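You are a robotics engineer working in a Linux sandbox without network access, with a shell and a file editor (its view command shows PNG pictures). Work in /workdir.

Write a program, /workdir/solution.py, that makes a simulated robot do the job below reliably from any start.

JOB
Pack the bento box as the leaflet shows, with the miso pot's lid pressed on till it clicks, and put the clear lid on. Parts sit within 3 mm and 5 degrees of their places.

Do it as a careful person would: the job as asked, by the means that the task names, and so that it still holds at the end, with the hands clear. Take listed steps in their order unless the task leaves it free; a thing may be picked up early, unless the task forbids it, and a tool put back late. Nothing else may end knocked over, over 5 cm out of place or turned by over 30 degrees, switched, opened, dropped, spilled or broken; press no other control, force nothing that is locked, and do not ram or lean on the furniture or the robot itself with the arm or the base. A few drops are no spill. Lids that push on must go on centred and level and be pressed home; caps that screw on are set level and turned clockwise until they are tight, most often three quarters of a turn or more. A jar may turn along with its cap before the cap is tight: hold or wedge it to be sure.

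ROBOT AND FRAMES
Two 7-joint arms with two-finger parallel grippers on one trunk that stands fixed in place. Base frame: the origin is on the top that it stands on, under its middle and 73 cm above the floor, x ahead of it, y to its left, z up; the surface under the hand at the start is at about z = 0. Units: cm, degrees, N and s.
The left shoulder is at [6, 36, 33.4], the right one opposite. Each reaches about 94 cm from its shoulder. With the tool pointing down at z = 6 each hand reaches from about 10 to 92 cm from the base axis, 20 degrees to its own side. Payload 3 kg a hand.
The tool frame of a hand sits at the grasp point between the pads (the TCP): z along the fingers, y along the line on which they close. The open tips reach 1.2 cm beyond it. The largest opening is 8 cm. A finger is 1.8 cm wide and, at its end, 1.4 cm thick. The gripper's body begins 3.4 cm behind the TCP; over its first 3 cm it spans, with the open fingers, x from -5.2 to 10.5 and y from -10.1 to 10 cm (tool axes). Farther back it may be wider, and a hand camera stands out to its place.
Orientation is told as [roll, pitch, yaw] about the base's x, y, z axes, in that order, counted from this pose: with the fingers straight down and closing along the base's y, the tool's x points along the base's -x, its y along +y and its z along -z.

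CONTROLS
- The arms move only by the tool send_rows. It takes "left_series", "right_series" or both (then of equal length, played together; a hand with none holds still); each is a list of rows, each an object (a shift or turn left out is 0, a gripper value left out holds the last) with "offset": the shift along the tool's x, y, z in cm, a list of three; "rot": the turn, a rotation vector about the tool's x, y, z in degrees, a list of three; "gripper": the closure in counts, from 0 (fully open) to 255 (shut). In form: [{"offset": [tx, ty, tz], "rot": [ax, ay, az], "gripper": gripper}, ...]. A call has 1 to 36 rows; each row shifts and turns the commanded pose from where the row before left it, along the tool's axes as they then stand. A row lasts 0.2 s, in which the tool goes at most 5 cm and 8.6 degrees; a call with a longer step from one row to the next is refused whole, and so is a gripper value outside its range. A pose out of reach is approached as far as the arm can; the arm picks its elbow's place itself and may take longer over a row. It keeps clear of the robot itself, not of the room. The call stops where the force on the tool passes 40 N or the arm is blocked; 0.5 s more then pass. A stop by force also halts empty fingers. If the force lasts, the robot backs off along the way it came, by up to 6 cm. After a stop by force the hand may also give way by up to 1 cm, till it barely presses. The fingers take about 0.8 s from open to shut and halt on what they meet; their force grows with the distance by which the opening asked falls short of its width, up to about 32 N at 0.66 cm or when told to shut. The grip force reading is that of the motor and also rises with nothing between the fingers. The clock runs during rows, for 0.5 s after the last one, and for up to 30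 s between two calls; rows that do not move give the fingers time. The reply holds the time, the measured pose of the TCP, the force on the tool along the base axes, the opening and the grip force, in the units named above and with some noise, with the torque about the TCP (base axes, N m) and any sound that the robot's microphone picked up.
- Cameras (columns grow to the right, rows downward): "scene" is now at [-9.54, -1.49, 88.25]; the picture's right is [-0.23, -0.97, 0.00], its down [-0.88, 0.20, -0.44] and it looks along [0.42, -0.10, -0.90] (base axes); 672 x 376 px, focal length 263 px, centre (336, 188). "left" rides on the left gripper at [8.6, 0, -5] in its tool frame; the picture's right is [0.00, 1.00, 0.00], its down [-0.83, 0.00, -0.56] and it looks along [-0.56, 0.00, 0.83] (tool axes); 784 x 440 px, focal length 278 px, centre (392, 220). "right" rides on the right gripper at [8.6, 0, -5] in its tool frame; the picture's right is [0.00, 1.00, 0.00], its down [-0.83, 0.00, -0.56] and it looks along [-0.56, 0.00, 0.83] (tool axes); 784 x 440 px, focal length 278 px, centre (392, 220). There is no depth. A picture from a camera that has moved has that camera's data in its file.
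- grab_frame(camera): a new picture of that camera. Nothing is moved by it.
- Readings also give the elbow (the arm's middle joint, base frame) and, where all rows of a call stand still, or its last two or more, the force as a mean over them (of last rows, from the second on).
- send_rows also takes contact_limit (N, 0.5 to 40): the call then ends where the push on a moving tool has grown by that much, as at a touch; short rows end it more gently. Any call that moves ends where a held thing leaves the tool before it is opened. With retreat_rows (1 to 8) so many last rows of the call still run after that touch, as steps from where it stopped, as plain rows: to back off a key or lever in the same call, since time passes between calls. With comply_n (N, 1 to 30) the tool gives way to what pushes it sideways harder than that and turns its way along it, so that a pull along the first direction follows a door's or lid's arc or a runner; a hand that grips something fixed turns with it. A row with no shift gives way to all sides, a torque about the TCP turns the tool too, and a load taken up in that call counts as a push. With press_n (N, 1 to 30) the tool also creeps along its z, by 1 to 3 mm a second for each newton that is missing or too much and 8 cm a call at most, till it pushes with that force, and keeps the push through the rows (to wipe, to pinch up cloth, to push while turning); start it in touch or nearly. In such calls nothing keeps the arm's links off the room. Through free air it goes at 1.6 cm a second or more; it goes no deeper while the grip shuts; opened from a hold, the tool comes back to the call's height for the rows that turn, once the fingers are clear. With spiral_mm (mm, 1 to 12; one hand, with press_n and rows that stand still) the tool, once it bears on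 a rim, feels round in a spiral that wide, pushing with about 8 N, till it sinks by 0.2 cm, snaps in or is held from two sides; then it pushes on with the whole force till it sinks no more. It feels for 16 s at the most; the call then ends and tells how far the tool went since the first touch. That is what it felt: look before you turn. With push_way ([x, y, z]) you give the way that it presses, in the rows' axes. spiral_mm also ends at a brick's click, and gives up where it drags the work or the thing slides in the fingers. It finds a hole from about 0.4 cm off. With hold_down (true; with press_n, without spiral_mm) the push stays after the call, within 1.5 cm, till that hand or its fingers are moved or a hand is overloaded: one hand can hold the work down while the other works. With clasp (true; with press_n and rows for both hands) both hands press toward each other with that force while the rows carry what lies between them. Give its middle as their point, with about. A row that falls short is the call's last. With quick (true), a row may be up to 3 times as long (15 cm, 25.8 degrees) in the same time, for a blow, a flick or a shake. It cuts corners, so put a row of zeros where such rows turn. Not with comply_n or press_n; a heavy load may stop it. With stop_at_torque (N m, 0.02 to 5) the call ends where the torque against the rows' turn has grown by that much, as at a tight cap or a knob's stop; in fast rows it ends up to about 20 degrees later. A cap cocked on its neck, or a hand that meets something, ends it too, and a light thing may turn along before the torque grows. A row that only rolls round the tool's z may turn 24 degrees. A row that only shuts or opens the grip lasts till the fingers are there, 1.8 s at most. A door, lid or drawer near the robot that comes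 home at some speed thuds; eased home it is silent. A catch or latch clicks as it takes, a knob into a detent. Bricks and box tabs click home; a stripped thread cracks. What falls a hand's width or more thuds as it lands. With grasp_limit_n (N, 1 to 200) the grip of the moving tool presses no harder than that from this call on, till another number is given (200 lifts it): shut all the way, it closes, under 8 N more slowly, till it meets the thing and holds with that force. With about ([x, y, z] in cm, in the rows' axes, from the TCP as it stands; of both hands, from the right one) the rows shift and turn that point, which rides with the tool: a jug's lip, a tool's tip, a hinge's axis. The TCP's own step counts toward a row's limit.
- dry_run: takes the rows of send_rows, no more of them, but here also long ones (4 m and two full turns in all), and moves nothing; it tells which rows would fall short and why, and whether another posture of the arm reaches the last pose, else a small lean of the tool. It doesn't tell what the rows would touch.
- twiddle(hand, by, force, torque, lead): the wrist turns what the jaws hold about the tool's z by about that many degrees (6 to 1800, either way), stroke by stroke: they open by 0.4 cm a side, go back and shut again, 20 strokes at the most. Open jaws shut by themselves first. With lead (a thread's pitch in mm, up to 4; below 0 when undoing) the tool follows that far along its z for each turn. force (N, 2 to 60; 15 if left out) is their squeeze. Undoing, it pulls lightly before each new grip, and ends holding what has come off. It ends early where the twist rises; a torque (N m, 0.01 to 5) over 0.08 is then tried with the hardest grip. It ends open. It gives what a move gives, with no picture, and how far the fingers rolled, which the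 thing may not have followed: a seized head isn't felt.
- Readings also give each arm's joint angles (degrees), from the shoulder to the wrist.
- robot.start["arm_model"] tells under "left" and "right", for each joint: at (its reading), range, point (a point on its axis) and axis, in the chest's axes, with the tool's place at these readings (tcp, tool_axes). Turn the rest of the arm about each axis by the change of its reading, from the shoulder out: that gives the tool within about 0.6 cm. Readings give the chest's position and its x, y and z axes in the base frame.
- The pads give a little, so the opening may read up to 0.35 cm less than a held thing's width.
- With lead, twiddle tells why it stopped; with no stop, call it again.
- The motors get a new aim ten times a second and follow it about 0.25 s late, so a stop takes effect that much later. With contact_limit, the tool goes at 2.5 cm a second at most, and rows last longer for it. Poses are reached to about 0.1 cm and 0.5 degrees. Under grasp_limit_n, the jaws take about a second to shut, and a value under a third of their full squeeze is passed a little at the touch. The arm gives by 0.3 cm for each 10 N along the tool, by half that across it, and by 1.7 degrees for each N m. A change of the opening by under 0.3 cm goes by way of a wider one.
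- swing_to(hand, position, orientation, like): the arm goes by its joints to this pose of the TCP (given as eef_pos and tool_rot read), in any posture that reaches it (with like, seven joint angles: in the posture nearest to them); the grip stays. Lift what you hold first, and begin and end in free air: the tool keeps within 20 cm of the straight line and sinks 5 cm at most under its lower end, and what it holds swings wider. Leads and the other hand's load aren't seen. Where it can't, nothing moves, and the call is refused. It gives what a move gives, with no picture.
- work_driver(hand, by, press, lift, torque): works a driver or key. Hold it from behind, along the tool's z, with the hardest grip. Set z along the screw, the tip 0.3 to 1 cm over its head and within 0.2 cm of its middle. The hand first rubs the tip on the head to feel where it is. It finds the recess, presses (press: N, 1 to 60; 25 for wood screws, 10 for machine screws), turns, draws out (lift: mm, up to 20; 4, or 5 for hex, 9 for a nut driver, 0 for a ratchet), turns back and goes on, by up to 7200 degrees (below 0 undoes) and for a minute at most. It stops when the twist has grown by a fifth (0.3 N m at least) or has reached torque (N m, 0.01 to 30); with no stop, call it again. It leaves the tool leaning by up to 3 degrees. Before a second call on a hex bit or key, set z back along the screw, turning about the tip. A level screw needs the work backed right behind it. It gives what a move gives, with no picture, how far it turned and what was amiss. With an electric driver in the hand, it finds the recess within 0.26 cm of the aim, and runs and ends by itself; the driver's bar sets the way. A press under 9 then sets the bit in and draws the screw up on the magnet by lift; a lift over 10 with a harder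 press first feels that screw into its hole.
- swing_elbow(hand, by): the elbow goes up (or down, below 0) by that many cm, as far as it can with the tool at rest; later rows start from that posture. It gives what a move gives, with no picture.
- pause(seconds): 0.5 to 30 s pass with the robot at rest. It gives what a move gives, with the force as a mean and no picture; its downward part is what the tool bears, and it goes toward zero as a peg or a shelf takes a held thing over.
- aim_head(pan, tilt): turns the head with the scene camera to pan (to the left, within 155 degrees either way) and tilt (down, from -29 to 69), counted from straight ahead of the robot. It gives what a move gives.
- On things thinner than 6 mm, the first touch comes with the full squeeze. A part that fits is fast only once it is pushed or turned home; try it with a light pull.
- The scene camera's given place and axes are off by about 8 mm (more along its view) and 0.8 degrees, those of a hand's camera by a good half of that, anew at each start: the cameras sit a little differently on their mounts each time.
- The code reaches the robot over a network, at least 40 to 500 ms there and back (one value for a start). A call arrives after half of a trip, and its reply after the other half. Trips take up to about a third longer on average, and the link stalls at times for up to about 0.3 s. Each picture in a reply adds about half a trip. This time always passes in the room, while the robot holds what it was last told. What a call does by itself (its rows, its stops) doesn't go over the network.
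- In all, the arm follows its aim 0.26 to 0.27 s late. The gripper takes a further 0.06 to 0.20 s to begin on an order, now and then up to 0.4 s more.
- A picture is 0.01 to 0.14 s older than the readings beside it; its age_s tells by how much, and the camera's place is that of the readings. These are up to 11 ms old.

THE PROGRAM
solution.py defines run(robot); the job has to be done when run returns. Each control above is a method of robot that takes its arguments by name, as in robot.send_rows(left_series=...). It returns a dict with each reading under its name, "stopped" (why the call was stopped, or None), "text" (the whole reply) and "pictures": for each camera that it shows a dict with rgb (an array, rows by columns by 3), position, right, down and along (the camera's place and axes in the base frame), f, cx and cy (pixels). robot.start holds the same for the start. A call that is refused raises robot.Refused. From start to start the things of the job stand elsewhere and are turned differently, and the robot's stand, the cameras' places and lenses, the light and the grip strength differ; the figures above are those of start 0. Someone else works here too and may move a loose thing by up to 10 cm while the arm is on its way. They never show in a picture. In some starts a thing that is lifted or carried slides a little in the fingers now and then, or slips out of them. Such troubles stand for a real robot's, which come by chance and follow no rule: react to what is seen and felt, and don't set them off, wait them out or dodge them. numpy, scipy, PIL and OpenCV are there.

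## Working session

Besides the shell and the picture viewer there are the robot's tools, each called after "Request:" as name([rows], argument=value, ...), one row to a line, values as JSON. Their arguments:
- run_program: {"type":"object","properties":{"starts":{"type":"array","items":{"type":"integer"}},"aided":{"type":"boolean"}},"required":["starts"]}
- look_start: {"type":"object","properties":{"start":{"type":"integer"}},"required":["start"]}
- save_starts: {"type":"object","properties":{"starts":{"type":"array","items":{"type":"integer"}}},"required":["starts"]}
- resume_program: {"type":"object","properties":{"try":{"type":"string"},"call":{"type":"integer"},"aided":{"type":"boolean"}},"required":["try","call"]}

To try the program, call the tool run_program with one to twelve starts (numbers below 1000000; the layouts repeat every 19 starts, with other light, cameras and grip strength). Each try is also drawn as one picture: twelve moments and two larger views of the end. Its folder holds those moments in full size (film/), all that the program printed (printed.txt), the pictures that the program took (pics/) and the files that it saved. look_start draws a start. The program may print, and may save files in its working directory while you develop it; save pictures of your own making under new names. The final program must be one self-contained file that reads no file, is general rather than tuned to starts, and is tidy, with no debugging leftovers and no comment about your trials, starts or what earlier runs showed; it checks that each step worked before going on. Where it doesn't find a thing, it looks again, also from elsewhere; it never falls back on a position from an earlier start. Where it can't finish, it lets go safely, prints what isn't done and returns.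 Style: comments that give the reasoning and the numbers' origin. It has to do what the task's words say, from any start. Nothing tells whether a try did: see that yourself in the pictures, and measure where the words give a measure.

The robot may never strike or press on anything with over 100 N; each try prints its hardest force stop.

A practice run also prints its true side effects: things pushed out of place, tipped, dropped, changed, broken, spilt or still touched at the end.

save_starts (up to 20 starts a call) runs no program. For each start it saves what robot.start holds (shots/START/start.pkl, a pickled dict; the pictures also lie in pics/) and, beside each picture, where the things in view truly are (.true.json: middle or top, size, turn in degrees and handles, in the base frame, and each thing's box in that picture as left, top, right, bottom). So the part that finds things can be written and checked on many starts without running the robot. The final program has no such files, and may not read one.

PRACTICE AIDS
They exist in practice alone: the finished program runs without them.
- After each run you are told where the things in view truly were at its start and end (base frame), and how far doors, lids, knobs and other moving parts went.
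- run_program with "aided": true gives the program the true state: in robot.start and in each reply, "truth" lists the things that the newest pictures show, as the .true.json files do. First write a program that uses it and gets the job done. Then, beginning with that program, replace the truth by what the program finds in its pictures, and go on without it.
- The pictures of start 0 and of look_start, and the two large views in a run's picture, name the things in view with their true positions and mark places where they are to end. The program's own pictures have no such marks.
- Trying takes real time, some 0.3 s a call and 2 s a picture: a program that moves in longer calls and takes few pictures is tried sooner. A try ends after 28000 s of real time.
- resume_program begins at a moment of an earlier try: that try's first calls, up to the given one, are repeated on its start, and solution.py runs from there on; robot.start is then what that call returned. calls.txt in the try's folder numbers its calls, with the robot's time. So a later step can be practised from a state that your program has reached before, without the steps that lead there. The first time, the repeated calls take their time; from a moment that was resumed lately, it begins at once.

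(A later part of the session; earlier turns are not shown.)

```bash
cd /workdir; cat src/00_head.py; cat src/10_arm.py
```

```text
"""Packs the bento box as its leaflet shows. Units: cm, degrees, N."""
from collections import namedtuple
from dataclasses import dataclass
from itertools import product

import cv2
import numpy as np
from scipy.ndimage import gaussian_filter1d, minimum_filter1d
from scipy.optimize import least_squares
from scipy.spatial.transform import Rotation

# A thing's pose is [x, y, height of its foot, yaw]; a tool's pose is
# [x, y, z, yaw, pitch, roll], the pitch being a lean about the line on which it closes.


@dataclass(frozen=True)
class Part:
    name: str
    size: tuple          # along its own x, y and z; the fingers close along y
    period: int          # turn after which it is the same again; 0 for a round thing
    bite: float = 0.0    # how far the finger tips go down past its top
    force: float = 8.0   # squeeze: food is soft, the cups are thin
    drop: float = 0.0    # height from which it is let go in the box


@dataclass(eq=False)
class Thing:
    part: Part
    pose: np.ndarray
    place: np.ndarray = None   # in the box's frame, once it has been packed


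# The fingers flare out 1.9 cm above their tips and would wedge against the box's wall, so
# the wide pieces are held by their top and let go a little above the floor. A ball is held
# just below its middle and let go with the tips still above its cup's rim.
BOX = Part('bento box', (24.4, 18.4, 4.8), 180)
LONG_DIVIDER = Part('long divider', (23.4, 0.4, 3.8), 180, 1.7, 200)
SHORT_DIVIDER = Part('short divider', (17.4, 0.4, 3.8), 180, 1.7, 200)
RICE = Part('rice roll', (3.0, 5.0, 3.0), 180, 0.9, 8, 0.15)
OMELETTE = Part('omelette slice', (3.2, 4.8, 2.4), 180, 0.75, 8, 0.35)
GREEN_CUP = Part('green side cup', (4.75, 4.75, 2.1), 0, 0.55, 5, 0.5)
ORANGE_CUP = Part('orange side cup', (4.75, 4.75, 2.1), 0, 0.55, 5, 0.5)
MEATBALL = Part('meatball', (3.1, 3.1, 2.8), 0, 1.55, 6, 0.55)
TOMATO = Part('cherry tomato', (2.9, 2.9, 2.6), 0, 1.45, 6, 0.65)
SUSHI = Part('sushi roll', (3.1, 3.1, 2.6), 360, 1.6, 6, 0.15)
POT = Part('miso pot', (2.8, 2.8, 2.6), 0, 1.6, 8, 0.15)
POT_LID = Part('pot lid', (3.1, 3.1, 1.1), 0, 0.8, 15)
CLEAR_LID = Part('bento lid', (25.4, 19.4, 3.3), 180, 1.3, 200)

FLOOR = 0.5        # the box's floor above the table
RIM = 4.8          # and its rim
RACK = 1.0         # the dividers' foot in their rack
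BOARD = 0.8        # the chopping board's top above the table
COVERED = 3.8      # the clear lid's foot when it is home on the box

DIVIDERS = (LONG_DIVIDER, SHORT_DIVIDER)
CUPS = (GREEN_CUP, ORANGE_CUP)
# What sits in or on another part, and how far above that part's foot.
SEATS = {MEATBALL: (ORANGE_CUP, 0.4), TOMATO: (GREEN_CUP, 0.4), POT_LID: (POT, 2.0)}

# The leaflet's steps in their order, each with its place as measured on the
# leaflet's plan: from the box's middle to the right, away from the reader, up, turn.
LEAFLET = [
    (LONG_DIVIDER, (0, 0, FLOOR, 0)),
    (SHORT_DIVIDER, (0, 0, FLOOR, 90)),
    (RICE, (-9.6, 4.5, FLOOR, 0)),
    (RICE, (-6.0, 4.5, FLOOR, 0)),
    (RICE, (-2.4, 4.5, FLOOR, 0)),
    (OMELETTE, (-8.3, -4.5, FLOOR, 0)),
    (OMELETTE, (-3.7, -4.5, FLOOR, 0)),
    (ORANGE_CUP, (8.7, 4.5, FLOOR, 0)),
    (GREEN_CUP, (3.3, 4.5, FLOOR, 0)),
    (MEATBALL, (8.7, 4.5, FLOOR + 0.4, 0)),
    (TOMATO, (3.3, 4.5, FLOOR + 0.4, 0)),
    (SUSHI, (2.4, -4.5, FLOOR, 0)),
    (SUSHI, (6.0, -4.5, FLOOR, 0)),
    (POT, (9.6, -4.5, FLOOR, 0)),
    (POT_LID, (9.6, -4.5, FLOOR + 2.0, 0)),
    (CLEAR_LID, (0, 0, COVERED, 0)),
]


class Trouble(Exception):
    """A step that could not be done."""


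def wrap(angle, period=360):
    return (angle + period / 2) % period - period / 2


def heading(yaw):
    return np.array([np.cos(np.radians(yaw)), np.sin(np.radians(yaw))])


def bearing(vector):
    return np.degrees(np.arctan2(vector[1], vector[0]))


def apart(a, b):
    """Distance between two places, seen from above."""
    return float(np.hypot(a[0] - b[0], a[1] - b[1]))


def placed(pose, points):
    """Points of a thing's own frame, in the base frame."""
    c, s = heading(pose[3])
    return np.asarray(points, float) @ np.array([[c, s, 0], [-s, c, 0], [0, 0, 1]]) + pose[:3]


def compose(pose, inner):
    """The pose of what sits at `inner` in the frame of a thing at `pose`."""
    return np.append(placed(pose, inner[:3]), pose[3] + inner[3])


def relative(pose, other):
    """The pose `other` in the frame of a thing at `pose`."""
    c, s = heading(pose[3])
    x, y, z = other[:3] - pose[:3]
    return np.array([c * x + s * y, c * y - s * x, z, other[3] - pose[3]])


# ------------------------------------------------------------------ the arms

SHOULDERS = {'left': np.array([6.0, 36.0, 33.4]), 'right': np.array([6.0, -36.0, 33.4])}
CAMERA_MOUNT = np.array([8.6, 0.0, -5.0])
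CAMERA_DOWN = 34     # the pitch at which a hand's camera looks straight down
TIP = 1.2            # the finger tips beyond the TCP
FARTHEST = 66.0      # x that the wrist's top may reach: the wall behind the leaflet is at 75
TRAVEL = 8.5         # TCP height at which the finger tips clear the box's rim by 2.5 cm


def tool_axes(yaw, pitch, roll=0.0):
    turn = Rotation.from_euler('xyz', [roll, pitch, yaw], degrees=True)
    return turn.as_matrix() @ np.diag([-1.0, 1.0, -1.0])


def tool_for_camera(x, y, z, yaw, pitch):
    """The tool's pose that puts its camera at x, y, z."""
    return np.r_[np.array([x, y, z]) - tool_axes(yaw, pitch) @ CAMERA_MOUNT, yaw, pitch, 0]


def overreach(tool):
    """How far the wrist, whose top is 31 behind the TCP, comes too near the back wall."""
    return max(tool[0] - 31 * tool_axes(*tool[3:])[0, 2] - FARTHEST, 0)


def raised(tool, z):
    return np.r_[tool[:2], z, tool[3:]]


def swung(tool, pivot, turn):
    """The tool's pose after a turn (a rotation vector in the base's axes) about a point."""
    rotation = Rotation.from_rotvec(turn, degrees=True)
    axes = rotation.as_matrix() @ tool_axes(*tool[3:]) @ tool_axes(0, 0)
    roll, pitch, yaw = Rotation.from_matrix(axes).as_euler('xyz', degrees=True)
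    return np.r_[pivot + rotation.apply(tool[:3] - pivot), tool[3] + wrap(yaw - tool[3]), pitch, roll]


def hand_blocks(opening):
    """The hand as blocks (lowest and highest corner) in the tool's frame, for y >= 0.

    The first three are the body, the electronics and the camera; the others make
    a finger, which is 1.4 thick and from 1.9 above its tip flares by 0.7 for each cm.
    """
    blocks = [[[-2.7, -1, -12], [2.7, 10.1, -3.4]],
              [[-5.7, -1, -12], [-2.7, 3.5, -5.2]],
              [[2.7, -1, -12], [11.0, 2.4, -5.7]]]
    for flare in (0, 0.15, 0.3, 0.45, 0.6, 0.75, 0.9, 1.2):
        lowest = TIP - (1.85 + flare / 0.7 if flare else 0)
        blocks.append([[-0.9, opening / 2, -3.4], [0.9, opening / 2 + 1.38 + flare, lowest]])
    return np.array(blocks)


class Arm:
    """One arm. Rows are steps from the commanded pose, so that pose is tracked here."""

    def __init__(self, robot, side):
        self.robot, self.side = robot, side
        self.sign = 1 if side == 'right' else -1
        self.shoulder = SHOULDERS[side]
        self.other_shoulder = SHOULDERS['left' if side == 'right' else 'right']
        self.aim = np.zeros(6)
        self.holding = False
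        self.clicks = 0
        self._read(robot.start)
        self._adopt()

    def _read(self, reply):
        def reading(name):
            return reply[f'{self.side}_{name}']
        roll, pitch, yaw = reading('tool_rot')
        self.at = np.r_[reading('eef_pos'), self.aim[3] + wrap(yaw - self.aim[3]), pitch, roll]
        self.opening = reading('opening')
        self.joints = reading('joint angles')
        text = reply.get('text', '')
        self.text = text  # DEV
        self.force = np.array(reply.get(f'{self.side}_mean force', reading('wrist_force')))  # DEV
        self.torque = np.array(reading('torque'))  # DEV
        self.clicks += any(line.startswith('heard') and ('snap' in line or 'click' in line)
                           for line in text.splitlines())
        if 'left the tool' in text or self.opening < 0.15:
            self.holding = False

    def _adopt(self):
        """After a stop, or a pose out of reach, the robot goes on from where it is."""
        self.aim = self.at.copy()

    def _rows(self, way, step, turn):
        """Rows through the poses of `way`, each with the pose that it ends at."""
        rows, last, axes = [], self.aim, tool_axes(*self.aim[3:])
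        for goal in way:
            start = last
            count = max(np.linalg.norm(goal[:3] - start[:3]) / step,
                        np.linalg.norm(goal[3:] - start[3:]) / turn, 1)
            for pose in np.linspace(start, goal, int(np.ceil(count)) + 1)[1:]:
                new_axes = tool_axes(*pose[3:])
                rot = Rotation.from_matrix(axes.T @ new_axes).as_rotvec(degrees=True)
                row = {'offset': (axes.T @ (pose[:3] - last[:3])).tolist(), 'rot': rot.tolist()}
                rows.append((row, pose))
                last, axes = pose, new_axes
        return rows

    def _send(self, rows, **options):
        reply = self.robot.send_rows(**{f'{self.side}_series': rows}, **options)
        self._read(reply)
        return reply['stopped']

    def move(self, *way, step=4.0, opening=None, **options):
        """Goes through the poses in straight lines. Tells whether it got to the last."""
        rows = self._rows([np.asarray(pose, float) for pose in way], step, turn=6.5)
        if opening is not None:
            rows[0][0]['gripper'] = self._counts(opening)
        for first in range(0, len(rows), 36):
            batch = rows[first:first + 36]
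            self.aim = batch[-1][1]
            stopped = self._send([row for row, _ in batch], **options)
            if (stopped or np.linalg.norm(self.at[:3] - self.aim[:3]) > 0.6
                    or np.abs(self.at[3:] - self.aim[3:]).max() > 3):
                self._adopt()
                return False
        return True

    def feel_to(self, goal, limit=3.0, step=0.5):
        """Goes slowly to `goal`, unless it touches something with `limit` first."""
        return self.move(self.aim + goal - self.at, step=step, contact_limit=limit)

    def trim(self, goal, within=0.06):
        """Takes out what is read to be left of the way to `goal`. Tells whether it moved freely.

        The joints stick and slip by about 1 mm, so a full correction would overshoot.
        """
        for _ in range(5):
            error = goal - self.at
            if np.hypot(*error[:2]) < within and abs(error[2]) < 0.12 and abs(error[3]) < 5 * within:
                break
            if not self.move(self.aim + 0.65 * error, contact_limit=3):
                return False
        return True

    def drag(self, shift, force):
        """Moves by `shift` while pressing down; the first rows let the push build up."""
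        self.move(*[self.aim] * 3, self.aim + shift, step=0.1, press_n=force)
        self._adopt()

    @staticmethod
    def _counts(opening):
        return int(round(255 * (1 - min(max(opening, 0), 8) / 8)))

    def open_to(self, opening):
        self.holding = False
        if self._send([{'gripper': self._counts(opening)}]):
            self._adopt()

    def shut(self, force):
        if self._send([{'gripper': 255}], grasp_limit_n=force):
            self._adopt()

    def rest(self, seconds=0.5):
        self._read(self.robot.pause(seconds=seconds))

    def azimuth(self, place):
        return bearing(place[:2] - self.shoulder[:2])

    def yaw_for(self, place, yaw):
        """`yaw` plus the whole turns that the last joint needs (its range: -209 to 119)."""
        middle = self.azimuth(place) + self.sign * 45
        return middle + wrap(yaw - middle)

    def ease(self, tool):
        """How far (cm) a pose lies within what the arm reaches with its elbow up.

        From the arm's model: the wrist is 20.7 behind the TCP and 8.8 to the side
        of the tool's axis, and can be from 21.1 to 71.9 away from the shoulder.
        """
        along = tool_axes(*tool[3:])[:, 2]
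        flange = tool[:3] - 20.7 * along - self.shoulder
        outward = np.append(flange[:2], 0)
        outward -= (outward @ along) * along
        wrist = np.linalg.norm(flange - 8.8 * outward / np.linalg.norm(outward))
        twist = tool[3] - self.azimuth(tool) - self.sign * 45
        if overreach(tool) > 0.01:
            return -overreach(tool)
        return min(wrist - 21.3, 70.5 - wrist, (150 - abs(twist)) / 10)

    def can_follow(self, *way):
        """Asks the robot whether all of this way is in reach and clear of itself."""
        rows = [row for row, _ in self._rows(way, step=25.0, turn=60.0)]
        return 'fall short' not in self.robot.dry_run(**{f'{self.side}_series': rows})['text']

    def route(self, start, goal, height=TRAVEL):
        """A way from one pose to another: up, across and down.

        It bends round the arm's own shoulder, which the tool can't come near, and
        near the other arm's base it goes straight in and out, without turning.
        """
        height = max(height, min(start[2], goal[2]))
        ends = []
        for pose in (start, goal):
            above = raised(pose, max(height, pose[2]))
            away = above[:2] - self.other_shoulder[:2]
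            gap = np.linalg.norm(away)
            clear = above.copy()
            clear[:2] += away / gap * max(23.0 - gap, 0)
            ends.append((above, clear))
        (rise, leave), (arrive, come) = ends
        count = int(apart(leave, come) / 12) + 2
        across = np.linspace(leave, come, count)
        nearest = min(apart(leave, self.shoulder), apart(come, self.shoulder), 40)
        for pose in across:
            pose[:2] += heading(self.azimuth(pose)) * max(nearest - apart(pose, self.shoulder), 0)
        way, last = [], start
        for pose in [rise, *across, arrive, goal]:
            if np.abs(pose - last).max() > 0.02:
                way.append(pose)
                last = pose
        return way or [goal]

    def travel(self, goal, **options):
        return self.move(*self.route(self.aim, np.asarray(goal, float)), **options)

    def lift_elbow(self):
        """Near its shoulder the arm lets its elbow sink outward, where it could meet a wall.

        This brings it back into the upright plane through shoulder and hand; the two
        links are 32.66 and 39.28 long. The hand has to be empty.
        """
        if abs(self.joints[2]) < 40:
            return
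        self.move(raised(self.aim, max(self.aim[2], 16)))
        radius = max(apart(self.aim, self.shoulder), 36)
        azimuth = self.azimuth(self.aim)
        pose = np.r_[self.shoulder[:2] + radius * heading(azimuth), 22, self.aim[3], 0, 0]
        out, up = radius - 8.8, pose[2] - 12.7
        span = min(np.hypot(out, up), 70)
        elbow = 206.8 - np.degrees(np.arccos((32.66**2 + 39.28**2 - span**2) / (2 * 32.66 * 39.28)))
        upper = bearing([up, out]) - 14.6 - np.degrees(
            np.arccos((32.66**2 + span**2 - 39.28**2) / (2 * 32.66 * span)))
        like = [self.sign * azimuth, upper, 0, elbow, 0, 180 - upper - elbow,
                self.sign * (azimuth - pose[3])]
        try:
            self._read(self.robot.swing_to(hand=self.side, position=pose[:3].tolist(),
                                           orientation=[0, 0, float(wrap(pose[3]))],
                                           like=[float(angle) for angle in like]))
        except self.robot.Refused:
            return
        self.aim = pose
        if np.abs(self.at - pose).max() > 1:
            self._adopt()

    def park(self):
        """Waits high above its own side of the table, out of the other arm's way."""
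        spot = np.r_[(46.0, -37, 44) if self.side == 'right' else (42.0, 46, 42), 0, 0, 0]
        if np.abs(self.aim - spot).max() > 1:
            self.move(raised(self.aim, max(self.aim[2] + 4, 16)), spot)
```

```bash
cd /workdir; cat src/20_vision.py
```

```text
# ------------------------------------------------------------------ seeing

# Pictures are balanced so that the lit table has this colour, which makes rice white.
TABLE_COLOUR = np.array([0.89, 1.0, 0.95], np.float32)

# Colours as soft ranges (from none, to full, to full, to none) of hue, saturation, value.
ANY = (-999, -998, 998, 999)
PAINTS = {
    'dark': (ANY, ANY, (-2, -1, 0.32, 0.50)),
    'pitch': (ANY, ANY, (-2, -1, 0.13, 0.22)),
    'nori': (ANY, (-2, -1, 0.22, 0.31), (-2, -1, 0.38, 0.55)),
    'grey': (ANY, (-2, -1, 0.045, 0.08), (0.36, 0.52, 9, 10)),
    'blush': ((-55, -35, 45, 70), (-2, -1, 0.14, 0.22), (0.36, 0.52, 9, 10)),
    'red': ((-28, -14, 9, 16), (0.26, 0.42, 2, 3), (0.06, 0.14, 9, 10)),
    'sheen': ((-40, -25, 8, 16), (0.06, 0.12, 2, 3), (0.85, 1.05, 9, 10)),
    'scarlet': ((0, 4, 14, 20), (0.45, 0.60, 2, 3), (0.10, 0.22, 9, 10)),
    'brown': ((4, 11, 27, 33), (0.16, 0.28, 0.68, 0.80), (0.04, 0.10, 0.80, 1.0)),
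    'orange': ((15, 21, 33, 38), (0.42, 0.62, 2, 3), (0.10, 0.22, 9, 10)),
    'yellow': ((30, 36, 52, 62), (0.26, 0.40, 2, 3), (0.15, 0.30, 9, 10)),
    'green': ((60, 78, 125, 140), (0.20, 0.34, 2, 3), (0.05, 0.12, 9, 10)),
    'blue': ((200, 208, 232, 245), (0.46, 0.58, 2, 3), (0.10, 0.20, 9, 10)),
    'board': ((192, 200, 214, 222), (0.22, 0.30, 0.44, 0.52), (0.20, 0.32, 9, 10)),
    'table': ((70, 95, 165, 185), (0.04, 0.07, 0.16, 0.22), (0.35, 0.48, 9, 10)),
}
# White things turn pinkish in the light that the box's red floor throws back.
MIXTURES = {'white': ('grey', 'blush'), 'black': ('nori', 'pitch'), 'rice': ('white', 'black'),
            'lacquer': ('red', 'sheen')}


class View:
    """A hand camera's picture with its place in the room."""

    def __init__(self, picture, mount, opening, holding=False):
        self.raw = cv2.GaussianBlur(picture['rgb'].astype(np.float32), (0, 0), 0.7) + 1
        self.focal = picture['f']
        self.middle = np.array([picture['cx'], picture['cy']]) - 0.5   # as pixel indices
        self.given = (np.array(picture['position'], float),
                      np.array([picture[k] for k in ('right', 'down', 'along')], float))
        self.opening, self.holding = opening, holding
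        self.rgb, self.hsv, self.paints = None, None, {}
        self.remount(mount)
        self.mask_fingers()

    def remount(self, mount):
        """`mount`: the camera's shift and turn from where it is said to be, in its own axes."""
        position, axes = self.given
        self.position = position + mount[:3] @ axes
        self.axes = Rotation.from_rotvec(mount[3:], degrees=True).as_matrix().T @ axes

    def balance(self, table):
        self.rgb = self.raw * (TABLE_COLOUR / np.float32(table))
        self.hsv = cv2.cvtColor(self.rgb, cv2.COLOR_RGB2HSV)
        self.hsv[..., 0] = (self.hsv[..., 0] + 60) % 360 - 60

    def project(self, points):
        seen = (points - self.position) @ self.axes.T
        pixels = self.middle + self.focal * seen[..., :2] / np.maximum(seen[..., 2:], 0.5)
        return np.clip(pixels, -9000, 9000)

    def mask_fingers(self):
        """Sets `clear`, which is 1 where the fingers and their load don't hide the room."""
        lean = np.radians(CAMERA_DOWN)
        in_tool = np.array([[0, 1, 0], [-np.cos(lean), 0, -np.sin(lean)],
                            [-np.sin(lean), 0, np.cos(lean)]])
        tool = self.given[1].T @ in_tool
        tcp = self.given[0] - tool @ CAMERA_MOUNT
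        clear = np.ones(self.raw.shape[:2], np.float32)
        # Each finger as two convex pieces, given by their sections (inner y, outer y, z).
        pieces = [[[x, side * (self.opening / 2 + y), z] for *ys, z in piece for y in ys for x in (-1, 1)]
                  for piece in (((0, 1.4, TIP), (0, 1.4, -0.6)), ((0, 1.4, -0.6), (1.5, 4.0, -4.5)))
                  for side in (-1, 1)]
        if self.holding:
            pieces.append(list(product((-1.7, 1.7), (-self.opening / 2, self.opening / 2), (-0.5, 3.3))))
        for corners in pieces:
            hull = cv2.convexHull(self.project(np.array(corners) @ tool.T + tcp).astype(np.int32))
            cv2.fillConvexPoly(clear, hull, 0)
        self.clear = cv2.erode(clear, np.ones((7, 7)), borderValue=0)

    def paint(self, name):
        """How much each pixel is of this colour, from 0 to 1."""
        if name not in self.paints:
            if name in ('light', 'shade'):
                # These have no bounds: any step of a fifth in brightness makes an edge.
                share = np.log(self.hsv[..., 2]) * (1.5 if name == 'light' else -1.5)
            elif name in MIXTURES:
                share = np.minimum(sum(self.paint(part) for part in MIXTURES[name]), 1)
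            else:
                share = 1
                for k, (a, b, c, d) in enumerate(PAINTS[name]):
                    value = self.hsv[..., k]
                    share = share * np.clip(np.minimum((value - a) / (b - a), (d - value) / (d - c)), 0, 1)
            self.paints[name] = share
        return self.paints[name]

    @staticmethod
    def sample(image, pixels):
        pixels = pixels.astype(np.float32)
        return cv2.remap(image, pixels[..., 0], pixels[..., 1], cv2.INTER_LINEAR)

    def from_above(self, image, xs, ys, z):
        """The picture as a map of the level z; rows follow x and columns y."""
        grid = np.stack(np.meshgrid(xs, ys, [z], indexing='ij'), -1)[:, :, 0]
        return self.sample(image, self.project(grid))


def ring(a, b, z, corner=None):
    """Points round a rectangle with rounded corners (a circle if none is given), at height z."""
    corner = a / 2 if corner is None else corner
    directions = heading(np.arange(3.75, 360, 7.5)).T
    points = np.sign(directions) * [a / 2 - corner, b / 2 - corner] + corner * directions
    if a > 10:
        # A long side may pass behind the camera; it needs points on its visible part.
        points = np.vstack(np.linspace(points, np.roll(points, 1, 0), 10, endpoint=False))
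    return np.c_[points, np.full(len(points), z)]


def turned(*profile):
    """Points on a round body, from (diameter, height) pairs."""
    return np.vstack([ring(width, width, z) for width, z in profile])


def ball(width, height):
    angles = np.radians(np.arange(-84, 90, 12))
    return turned(*zip(width * np.cos(angles), height / 2 * (1 + np.sin(angles))))


def slab(a, b, corner, low, high):
    return np.vstack([ring(a, b, low, corner), ring(a, b, high, corner)])


def loaf(*profile):
    """Points on a rice roll, from the (width, y) of its rounded square sections."""
    sections = [ring(width, width, y, 0.75) for width, y in profile]
    return np.vstack(sections)[:, [0, 2, 1]] + [0, 0, 1.5]


def rounded(a, b, corner, low, high):
    """The band from `low` to `high` outside (below 0: inside) a rounded rectangle's edge."""
    def inside(x, y):
        dx, dy = np.abs(x) - a / 2 + corner, np.abs(y) - b / 2 + corner
        beyond = np.hypot(np.maximum(dx, 0), np.maximum(dy, 0)) + np.minimum(np.maximum(dx, dy), 0) - corner
        return (beyond >= low) & (beyond <= high)
    return inside


def disc(low, high):
    return rounded(0, 0, 0, low, high)


def blob(paint, z, a, b=None, corner=None):
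    """The patches of a thing of one colour that stands free."""
    shape = (a, b or a, corner or a / 2)
    return [(paint, 1, z, rounded(*shape, -9, -0.15)), (paint, -0.8, z, rounded(*shape, 0.5, 1.1))]


def cup_look(paint):
    """Its floor may be filled, or mirror the lamp, so it is known by its wall alone."""
    return Look([(paint, 1, 1.8, disc(1.7, 2.15)), (paint, -0.8, 1.5, disc(2.75, 3.35))],
                [(paint, turned((3.9, 0), (4.7, 2.0)))], lumps=0.08)


def divider_look(length):
    """Its sides mirror the table, so it is known by its top edge alone."""
    return Look([('lacquer', 1, 3.8, rounded(length, 0.36, 0, -9, 0)),
                 ('lacquer', -0.5, 3.8, lambda x, y: (abs(abs(x) - length / 2 - 1.5) < 1) & (abs(y) < 0.4)),
                 ('lacquer', -0.5, 3.4, lambda x, y: (abs(x) < length / 2) & (abs(abs(y) - 1.8) < 0.3))],
                [('lacquer', ring(length, 0.4, 3.8, 0.01))])


# How each thing looks, as measured in close pictures. `patches` (colour, weight, height,
# region seen from above) find it roughly; `bodies` (colour, points of a convex body)
# give the outlines that are then fitted to the picture's edges. `plain` is the share of
# these outlines that shows, where bodies hide each other or the ground is of the same
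# colour, and `lumps` is how far the real outline strays from them.
Look = namedtuple('Look', 'patches bodies plain lumps', defaults=[1.0, 0.0])
LOOKS = {
    BOX: Look([('dark', 0.8, 4.8, rounded(24.4, 18.4, 0.8, -0.7, -0.1)),
               ('dark', -0.7, 4.0, rounded(24.4, 18.4, 0.8, 0.8, 1.6)),
               ('red', 0.4, 0.5, rounded(24.4, 18.4, 0.8, -9, -2))],
              [('dark', np.vstack([ring(23.8, 17.8, 0, 0.8), ring(24.42, 18.42, 4.55, 0.8),
                                   ring(24.3, 18.3, 4.68, 0.8)]))]),
    CLEAR_LID: Look([('dark', 0.7, 1.0, rounded(25.4, 19.4, 0, -0.45, 0)),
                     ('dark', 0.4, 3.0, rounded(6, 1.2, 0, -9, -0.1)),
                     ('dark', -0.7, 1.0, rounded(25.4, 19.4, 0, -2.4, -1.4)),
                     ('dark', -0.4, 1.0, rounded(25.4, 19.4, 0, 0.8, 1.4))],
                    [('dark', slab(25.35, 19.33, 0.01, 0, 1.27))]),
    LONG_DIVIDER: divider_look(23.4),
    SHORT_DIVIDER: divider_look(17.4),
    RICE: Look([('black', 0.5, 2.4, rounded(2.4, 1.7, 0, -9, 0)),
                ('white', 0.5, 2.4, lambda x, y: (abs(x) < 1.1) & (abs(y - 1.7) < 0.5)),
                ('white', 0.5, 2.4, lambda x, y: (abs(x) < 1.1) & (abs(y + 1.7) < 0.5)),
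                ('white', -0.5, 2.4, rounded(2.4, 1.7, 0, -9, 0)),
                ('rice', -0.4, 1.8, lambda x, y: (abs(x) < 1.5) & (abs(abs(y) - 3.3) < 0.4))],
               [('white', loaf((2.1, -2.36), (2.82, -2.06), (2.82, -1.0))),
                ('white', loaf((2.1, 2.36), (2.82, 2.06), (2.82, 1.0))),
                ('black', loaf((2.88, -0.98), (2.88, 0.98)))], 0.7, 0.08),
    OMELETTE: Look(blob('yellow', 1.5, 3.2, 4.8, 1.2),
                   [('yellow', slab(3.11, 4.7, 1.17, 0.04, 2.32))], lumps=0.13),
    SUSHI: Look([('white', 1.1, 2.6, disc(0.7, 1.3)), ('white', -0.9, 2.6, disc(1.7, 2.1)),
                 ('white', -0.2, 2.6, disc(0, 0.4)), ('brown', -0.6, 2.6, disc(0.6, 1.0))],
                [('light', turned((2.92, 2.55)))]),
    POT: Look([('brown', 0.6, 2.6, disc(0, 0.9)), ('white', 0.5, 2.6, disc(1.1, 1.4)),
               ('brown', -0.8, 2.6, disc(1.3, 1.8))],
              [('brown', turned((2.0, 2.58)))]),
    POT_LID: Look(blob('blue', 0.7, 3.1), [('blue', turned((3.06, 0), (3.06, 1.0)))]),
    GREEN_CUP: cup_look('green'),
    ORANGE_CUP: cup_look('orange'),
    TOMATO: Look(blob('scarlet', 1.3, 2.9), [('scarlet', ball(2.82, 2.55))]),
    MEATBALL: Look(blob('brown', 1.4, 2.9), [('shade', ball(3.0, 2.75))], 0.85, 0.13),
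}


def likeness(view, part, pose):
    """How well the colours at a pose agree with the part's patches: about 1 at best."""
    reach = max(part.size[:2]) / 2 + 2.6
    x, y = np.mgrid[-reach:reach:0.17, -reach:reach:0.17]
    score = 0.0
    for paint, weight, z, inside in LOOKS[part].patches:
        within = inside(x, y)
        pixels = view.project(placed(pose, np.c_[x[within], y[within], np.full(within.sum(), z)]))
        seen = view.sample(view.clear, pixels[None])
        score += weight * (view.sample(view.paint(paint), pixels[None]) * seen).sum() / max(seen.sum(), 0.3 * seen.size)
    return score


def matches(view, part, middle, radius, foot):
    """Rough poses of `part` within `radius` of a place, the likeliest first."""
    large = part.size[0] > 10
    cell = 0.3 if large else 0.2
    half = int((np.hypot(*part.size[:2]) / 2 + 2.2) / cell)
    steps = np.arange(-int(radius / cell) - half, int(radius / cell) + half + 1) * cell
    dx, dy = np.mgrid[-half:half + 1, -half:half + 1] * cell
    patches = LOOKS[part].patches
    maps = [view.from_above(view.paint(paint) * view.clear, middle[0] + steps, middle[1] + steps, foot + z)
            for paint, _, z, _ in patches]
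    best = np.full((len(steps), len(steps)), -9.0, np.float32)
    best_yaw = np.zeros_like(best)
    for yaw in np.arange(-180, 0, 3 if large else 10) if part.period == 180 else [-90]:
        c, s = heading(yaw)
        score = 0
        for image, (_, weight, _, inside) in zip(maps, patches):
            kernel = inside(c * dx + s * dy, c * dy - s * dx).astype(np.float32)
            score = score + cv2.filter2D(image, -1, kernel * (weight / max(kernel.sum(), 1)))
        best_yaw[score > best] = yaw
        best = np.maximum(best, score)
    best[np.hypot(*np.meshgrid(steps, steps)) > radius] = -9
    found = []
    while len(found) < 8 and best.max() > 0.3:
        i, j = np.unravel_index(best.argmax(), best.shape)
        found.append(np.array([middle[0] + steps[i], middle[1] + steps[j], foot, best_yaw[i, j]]))
        cv2.circle(best, (int(j), int(i)), int(2.2 / cell), -9, -1)
    return found


def outline(view, pose, body):
    """Points of a convex body along its outline, 3 pixels apart, with outward normals."""
    body = body[(placed(pose, body) - view.position) @ view.axes[2] > 2]
    if len(body) < 3:
        return np.zeros((0, 3)), np.zeros((0, 2))
    pixels = view.project(placed(pose, body))
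    order = cv2.convexHull(pixels.astype(np.float32), returnPoints=False)[:, 0]
    order = np.append(order, order[0])
    sides = np.diff(pixels[order], axis=0)
    lengths = np.hypot(*sides.T) + 1e-9
    run = np.append(0, np.cumsum(lengths))
    stops = np.linspace(0, run[-1], int(max(run[-1] / 3, 24)), endpoint=False)
    k = np.searchsorted(run, stops, side='right') - 1
    share = ((stops - run[k]) / lengths[k])[:, None]
    points = body[order[k]] * (1 - share) + body[order[k + 1]] * share
    within = (np.abs(view.project(placed(pose, points)) - view.middle) < view.middle).all(1)
    return points[within], (sides[k] / lengths[k, None])[within, ::-1] * [1, -1]


# For each visible point of an outline: the point, the outline's normal and the picture's
# edge that was found along it. `visible` also lists the points that found none.
Edges = namedtuple('Edges', 'view points normals pixels visible')


def find_edges(view, pose, bodies, reach):
    """Looks up to `reach` cm to both sides of the outlines for where their colour ends."""
    parts = [[np.zeros((0, n)) for n in (3, 2, 2, 3)]]
    for paint, body in bodies:
        points, normals = outline(view, pose, body)
        if not len(points):
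            continue
        pixels = view.project(placed(pose, points))
        span = np.clip(reach * pixels_per_cm(view, pose), 2.5, 30)
        offsets = np.arange(-np.ceil(span) - 2.5, np.ceil(span) + 2.6, 0.5)
        lines = pixels[:, None] + normals[:, None] * offsets[:, None]
        colours, share = view.sample(view.rgb, lines), view.sample(view.paint(paint), lines)
        visible = view.sample(view.clear, lines[:, len(offsets) // 2 - 4:][:, :9]).min(1) > 0.5
        if paint == 'dark':
            # Black lacquer has dashes of light along its edges, and its walls mirror the
            # table: take the darkest of neighbouring lines, and the upper edges alone.
            colours = minimum_filter1d(colours, 7, axis=0, mode='wrap')
            share = -minimum_filter1d(-share, 7, axis=0, mode='wrap')
            visible &= points[:, 2] > 0.9 * body[:, 2].max()
        step = np.linalg.norm(colours[:, 2:] - colours[:, :-2], axis=2)[:, 3:-3]
        strength = step * np.clip(share[:, :-8] - share[:, 8:], 0, 1)
        offsets = offsets[4:-4]
        k = (strength * np.exp(-0.5 * (offsets / span) ** 2))[:, 1:-1].argmax(1) + 1
        rows = np.arange(len(k))
        good = (strength[rows, k] > 0.012) & (share[rows, k] - share[rows, k + 8] > 0.3)
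        # The edge is the middle of the steepest stretch next to that place.
        near = np.abs(np.arange(len(offsets)) - k[:, None]) <= 3
        weights = np.maximum(step * near - 0.6 * (step * near).max(1, keepdims=True), 0) + 1e-12
        shift = weights @ offsets / weights.sum(1)
        keep = good & visible
        parts.append((points[keep], normals[keep], (pixels + normals * shift[:, None])[keep], points[visible]))
    return Edges(view, *map(np.vstack, zip(*parts)))


def misfit(edges, pose):
    """Pixels by which the outline at this pose misses each edge."""
    return ((edges.view.project(placed(pose, edges.points)) - edges.pixels) * edges.normals).sum(1)


def pixels_per_cm(view, pose):
    return view.focal / np.linalg.norm(view.position - pose[:3])


def support(edges, pose, part, strict=True):
    """The share of the visible outline that lies on an edge of the picture.

    A frame's long sides still fit when it has slid along them, so strictly
    its sides and its ends are counted apart, and the worse of them tells.
    """
    slack = max(1.5, 1.5 * LOOKS[part].lumps * pixels_per_cm(edges.view, pose))
    close = edges.points[np.abs(misfit(edges, pose)) < slack]
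    if not (strict and part in (BOX, CLEAR_LID)):
        return min(len(close) / max(len(edges.visible), 1) / LOOKS[part].plain, 1)
    ends = [np.abs(points[:, 0]) - np.abs(points[:, 1]) > 3 for points in (close, edges.visible)]
    return min((ends[0] == end).sum() / max((ends[1] == end).sum(), 20) for end in (True, False))


def fit(view, part, pose, free=(0, 1, 3), reach=0.6, strict=True):
    """Moves the `free` numbers of a pose till the outlines lie on the picture's edges.

    Gives the pose and its support.
    """
    pose, free, look = np.array(pose, float), list(free), LOOKS[part]
    for reach in (reach, reach * 0.6, min(reach * 0.35, 0.2), 0.15):
        edges = find_edges(view, pose, look.bodies, max(reach, 2 * look.lumps))
        if len(edges.points) < 10:
            return pose, 0.0

        def residuals(change):
            moved = pose.copy()
            moved[free] += change
            # The small pull keeps in place what the visible edges leave open.
            return np.append(misfit(edges, moved), 0.2 * change)
        scale = max(0.5 + 3 * (reach - 0.15), look.lumps * pixels_per_cm(view, pose))
        pose[free] += least_squares(residuals, np.zeros(len(free)), loss='cauchy',
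                                    f_scale=scale, max_nfev=12).x
    return pose, support(edges, pose, part, strict)


def filling_turn(view, pose):
    """A sushi roll's yaw: the way from its green filling to its orange one. None if unseen."""
    steps = np.arange(-0.9, 0.91, 0.05)
    offsets = np.stack(np.meshgrid(steps, steps, indexing='ij'), -1)
    colour = view.from_above(view.rgb, pose[0] + steps, pose[1] + steps, pose[2] + 2.57)
    warmth = (colour[..., 0] - colour[..., 1]) / (colour.max() + 1e-6)
    middles = []
    for side in (-warmth, warmth):
        weight = np.maximum(side - side.max() / 2, 0)
        if not side.max() > 0.06:
            return None
        middles.append(np.tensordot(weight, offsets) / weight.sum())
    return bearing(middles[1] - middles[0])


def between_ends(view, part, pose):
    """A divider's pose slid to midway between its ends. None unless both are seen.

    Glare can pale an end too much for `fit`, but it stays redder than the table.
    """
    shifts, falls = np.arange(-3, 3.01, 0.02), []
    for end in (-1, 1):
        line = np.c_[end * part.size[0] / 2 + shifts, 0 * shifts, 0 * shifts + part.size[2]]
        pixels = view.project(placed(pose, line))[None]
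        red, green, _ = view.sample(view.rgb, pixels)[0].T + 1e-3
        fall = -end * gaussian_filter1d((red - green) / (red + green), 5, order=1)
        falls.append(np.maximum(fall, 0) * view.sample(view.clear, pixels)[0])
    both = np.sqrt(falls[0] * falls[1])
    return compose(pose, np.array([shifts[both.argmax()], 0, 0, 0])) if both.max() > 0.004 else None


def table_colour(view, known=None):
    """The lit table's colour in this picture: the commonest tint on the work area.

    Once a camera's tint is known, only the brightness is measured again.
    """
    colours = view.from_above(view.raw * view.clear[..., None],
                              np.arange(8, 56, 0.5), np.arange(-48, 48, 0.5), 0).reshape(-1, 3)
    colours = colours[colours.min(1) > 25]
    tints = np.log(colours[:, [0, 2]] / colours[:, [1]])
    if known is None:
        counts, reds, blues = np.histogram2d(*tints.T, bins=60, range=[[-0.6, 0.6]] * 2)
        i, j = np.unravel_index(cv2.GaussianBlur(counts, (0, 0), 1).argmax(), counts.shape)
        tint = np.array([reds[i], blues[j]]) + 0.01
    else:
        tint = np.log(known[[0, 2]] / known[1])
    table = colours[np.hypot(*(tints - tint).T) < 0.04]
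    if len(table) < 100:
        return known
    lit = np.median(table[table[:, 1] >= np.median(table[:, 1])], axis=0)
    return lit if known is None else known * lit[1] / known[1]


def calibrate(views, box):
    """The camera's true mount, from pictures of the box taken with the hand turned.

    Gives the mount, the box's pose and how well the worst picture agrees with both.
    """
    mount = np.zeros(6)
    poses = [fit(view, BOX, box, free=(0, 1, 2, 3), reach=1.5)[0] for view in views]
    for reach in (0.2, 0.2, 0.15):
        found = [find_edges(view, pose, LOOKS[BOX].bodies, reach) for view, pose in zip(views, poses)]

        def residuals(x):
            for view in views:
                view.remount(x[:6])
            return np.concatenate([misfit(edges, np.array([x[6], x[7], 0, x[8]])) for edges in found]
                                  + [0.5 * x[:6]])
        x = np.r_[mount, box[[0, 1, 3]]]
        for scale in (4, 0.5):
            x = least_squares(residuals, x, loss='cauchy', f_scale=scale, max_nfev=25).x
        residuals(x)
        mount, box = x[:6], np.array([x[6], x[7], 0, x[8]])
        poses = [box] * len(views)
    for view in views:
        view.mask_fingers()
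    return mount, box, min(support(edges, box, BOX, strict=False) for edges in found)
```

```bash
cd /workdir; cat src/25_dev.py; cat build.sh; cat /tmp/ed.py; wc -l src/*
```

```text
import pickle,sys,traceback
np.set_printoptions(suppress=True,precision=2,linewidth=250)
NOTES=open('notes.txt','w',buffering=1)
def note(*a): print(*[('%.2f'%x if isinstance(x,float) else x) for x in a if x is not None],file=NOTES)
class Dev:
    def __init__(s): s.log=[];s.T=None;s.tag=None;s.calls=0;s.clock=0
    def wrap(s,robot):
        class R:
            Refused=robot.Refused;start=robot.start
            def __getattr__(_,n):
                def call(**k):
                    s.calls+=1;r=getattr(robot,n)(**k);s.clock=r.get('clock',s.clock)
                    if n=='grab_frame':
                        s.T=r.get('truth');f=sys._getframe(1);P=f.f_locals['self'];a=P.arm
                        names=[x.name for x in traceback.extract_stack()[-6:-1] if x.name not in('look','look_from','look_down_on','<listcomp>','mark')]
                        s.log.append(dict(tag=s.tag or names[-1],side=a.side,truth=s.T or [],at=a.at,opening=a.opening,holding=a.holding,mount=P.mounts.get(a.side),box=P.box,call=s.calls,colour=P.colours.get(a.side),things=[(t.part.name,t.pose.copy()) for t in P.things]));s.tag=None
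                        pickle.dump(s.log,open('log.pkl','wb'));note('   [pic %d call %d t %.0f %s]'%(len(s.log)-1,s.calls,s.clock,s.log[-1]['tag']))
                    elif 'heard' in r.get('text','') or (r.get('stopped') and 'as much as was asked' not in r.get('text','')): note('   <%d>'%s.calls,s.extra(r))
                    return r
                return call
        return R()
    def extra(s,a):
        t=a['text'] if isinstance(a,dict) else a.text
        return ' | '.join(l[:110].replace('; the commanded pose is now the measured one','') for l in t.split('\n') if not l.startswith(('left','right','chest','head','clock','truth')))
    def true(s,part,near):
        c=[t for t in s.T or [] if t['name']==part.name]
        if not c: return None,None
        t=min(c,key=lambda t:apart(t['centre'],near));return np.array([*t['centre'][:2],t['foot_top_z'][0],t['yaw']],float),t
    def error(s,part,pose):
        p,t=s.true(part,pose)
        if p is None: return None
        e=pose-p;e[3]=wrap(e[3],part.period) if part.period else 0
        return 'err %s'%e+(' tilt %d'%t['tilt'] if t['tilt']>1 else '')
    def slide(s,arm,part,held):
        p,t=s.true(part,arm.at)
        if p is None: return None
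        e=relative(arm.at[:4],p)-held;e[3]=wrap(e[3],part.period) if part.period else 0
        return 'slide %s tilt %d'%(e,t['tilt'])
    def result(s,part,pose,place,box):
        p,t=s.true(part,pose);b,_=s.true(BOX,pose)
        if p is None or b is None: return None
        b[3]=-90+wrap(b[3]+90,180);b[3]=np.clip(box[3],b[3]-.5,b[3]+.5);e=relative(b,p)-place;e[3]=wrap(e[3],part.period) if part.period else 0
        return '%s tilt %d top %.1f'%(e,t['tilt'],t['foot_top_z'][1])
    def mark(s,P,tag): s.tag=tag;P.look()
DEV=Dev()


#!/bin/bash
cd /workdir
if [ "$1" = final ]; then cat src/00_head.py src/10_arm.py src/20_vision.py src/30_job.py | grep -v '# DEV$' > solution.py
else cat src/00_head.py src/10_arm.py src/20_vision.py src/25_dev.py src/30_job.py $1 > solution.py; fi
(cd /tmp && python3 -c "import runpy;runpy.run_path('/workdir/solution.py')"); python3 -m pyflakes solution.py 2>/dev/null | head
def sub(f,a,b,n=1):
    s=open(f).read();assert s.count(a)>=1,(f,a);open(f,'w').write(s.replace(a,b) if n==0 else s.replace(a,b,n))
def between(f,a,b,new):
    s=open(f).read();i=s.index(a);j=s.index(b,i) if b else len(s);open(f,'w').write(s[:i]+new+s[j:])
H,A,V,J,D=['/workdir/src/%s.py'%n for n in ('00_head','10_arm','20_vision','30_job','25_dev')]
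  121 src/00_head.py
  255 src/10_arm.py
   27 src/20_truth.py
  436 src/20_vision.py
   47 src/25_dev.py
  744 src/30_job.py
 1630 total
```

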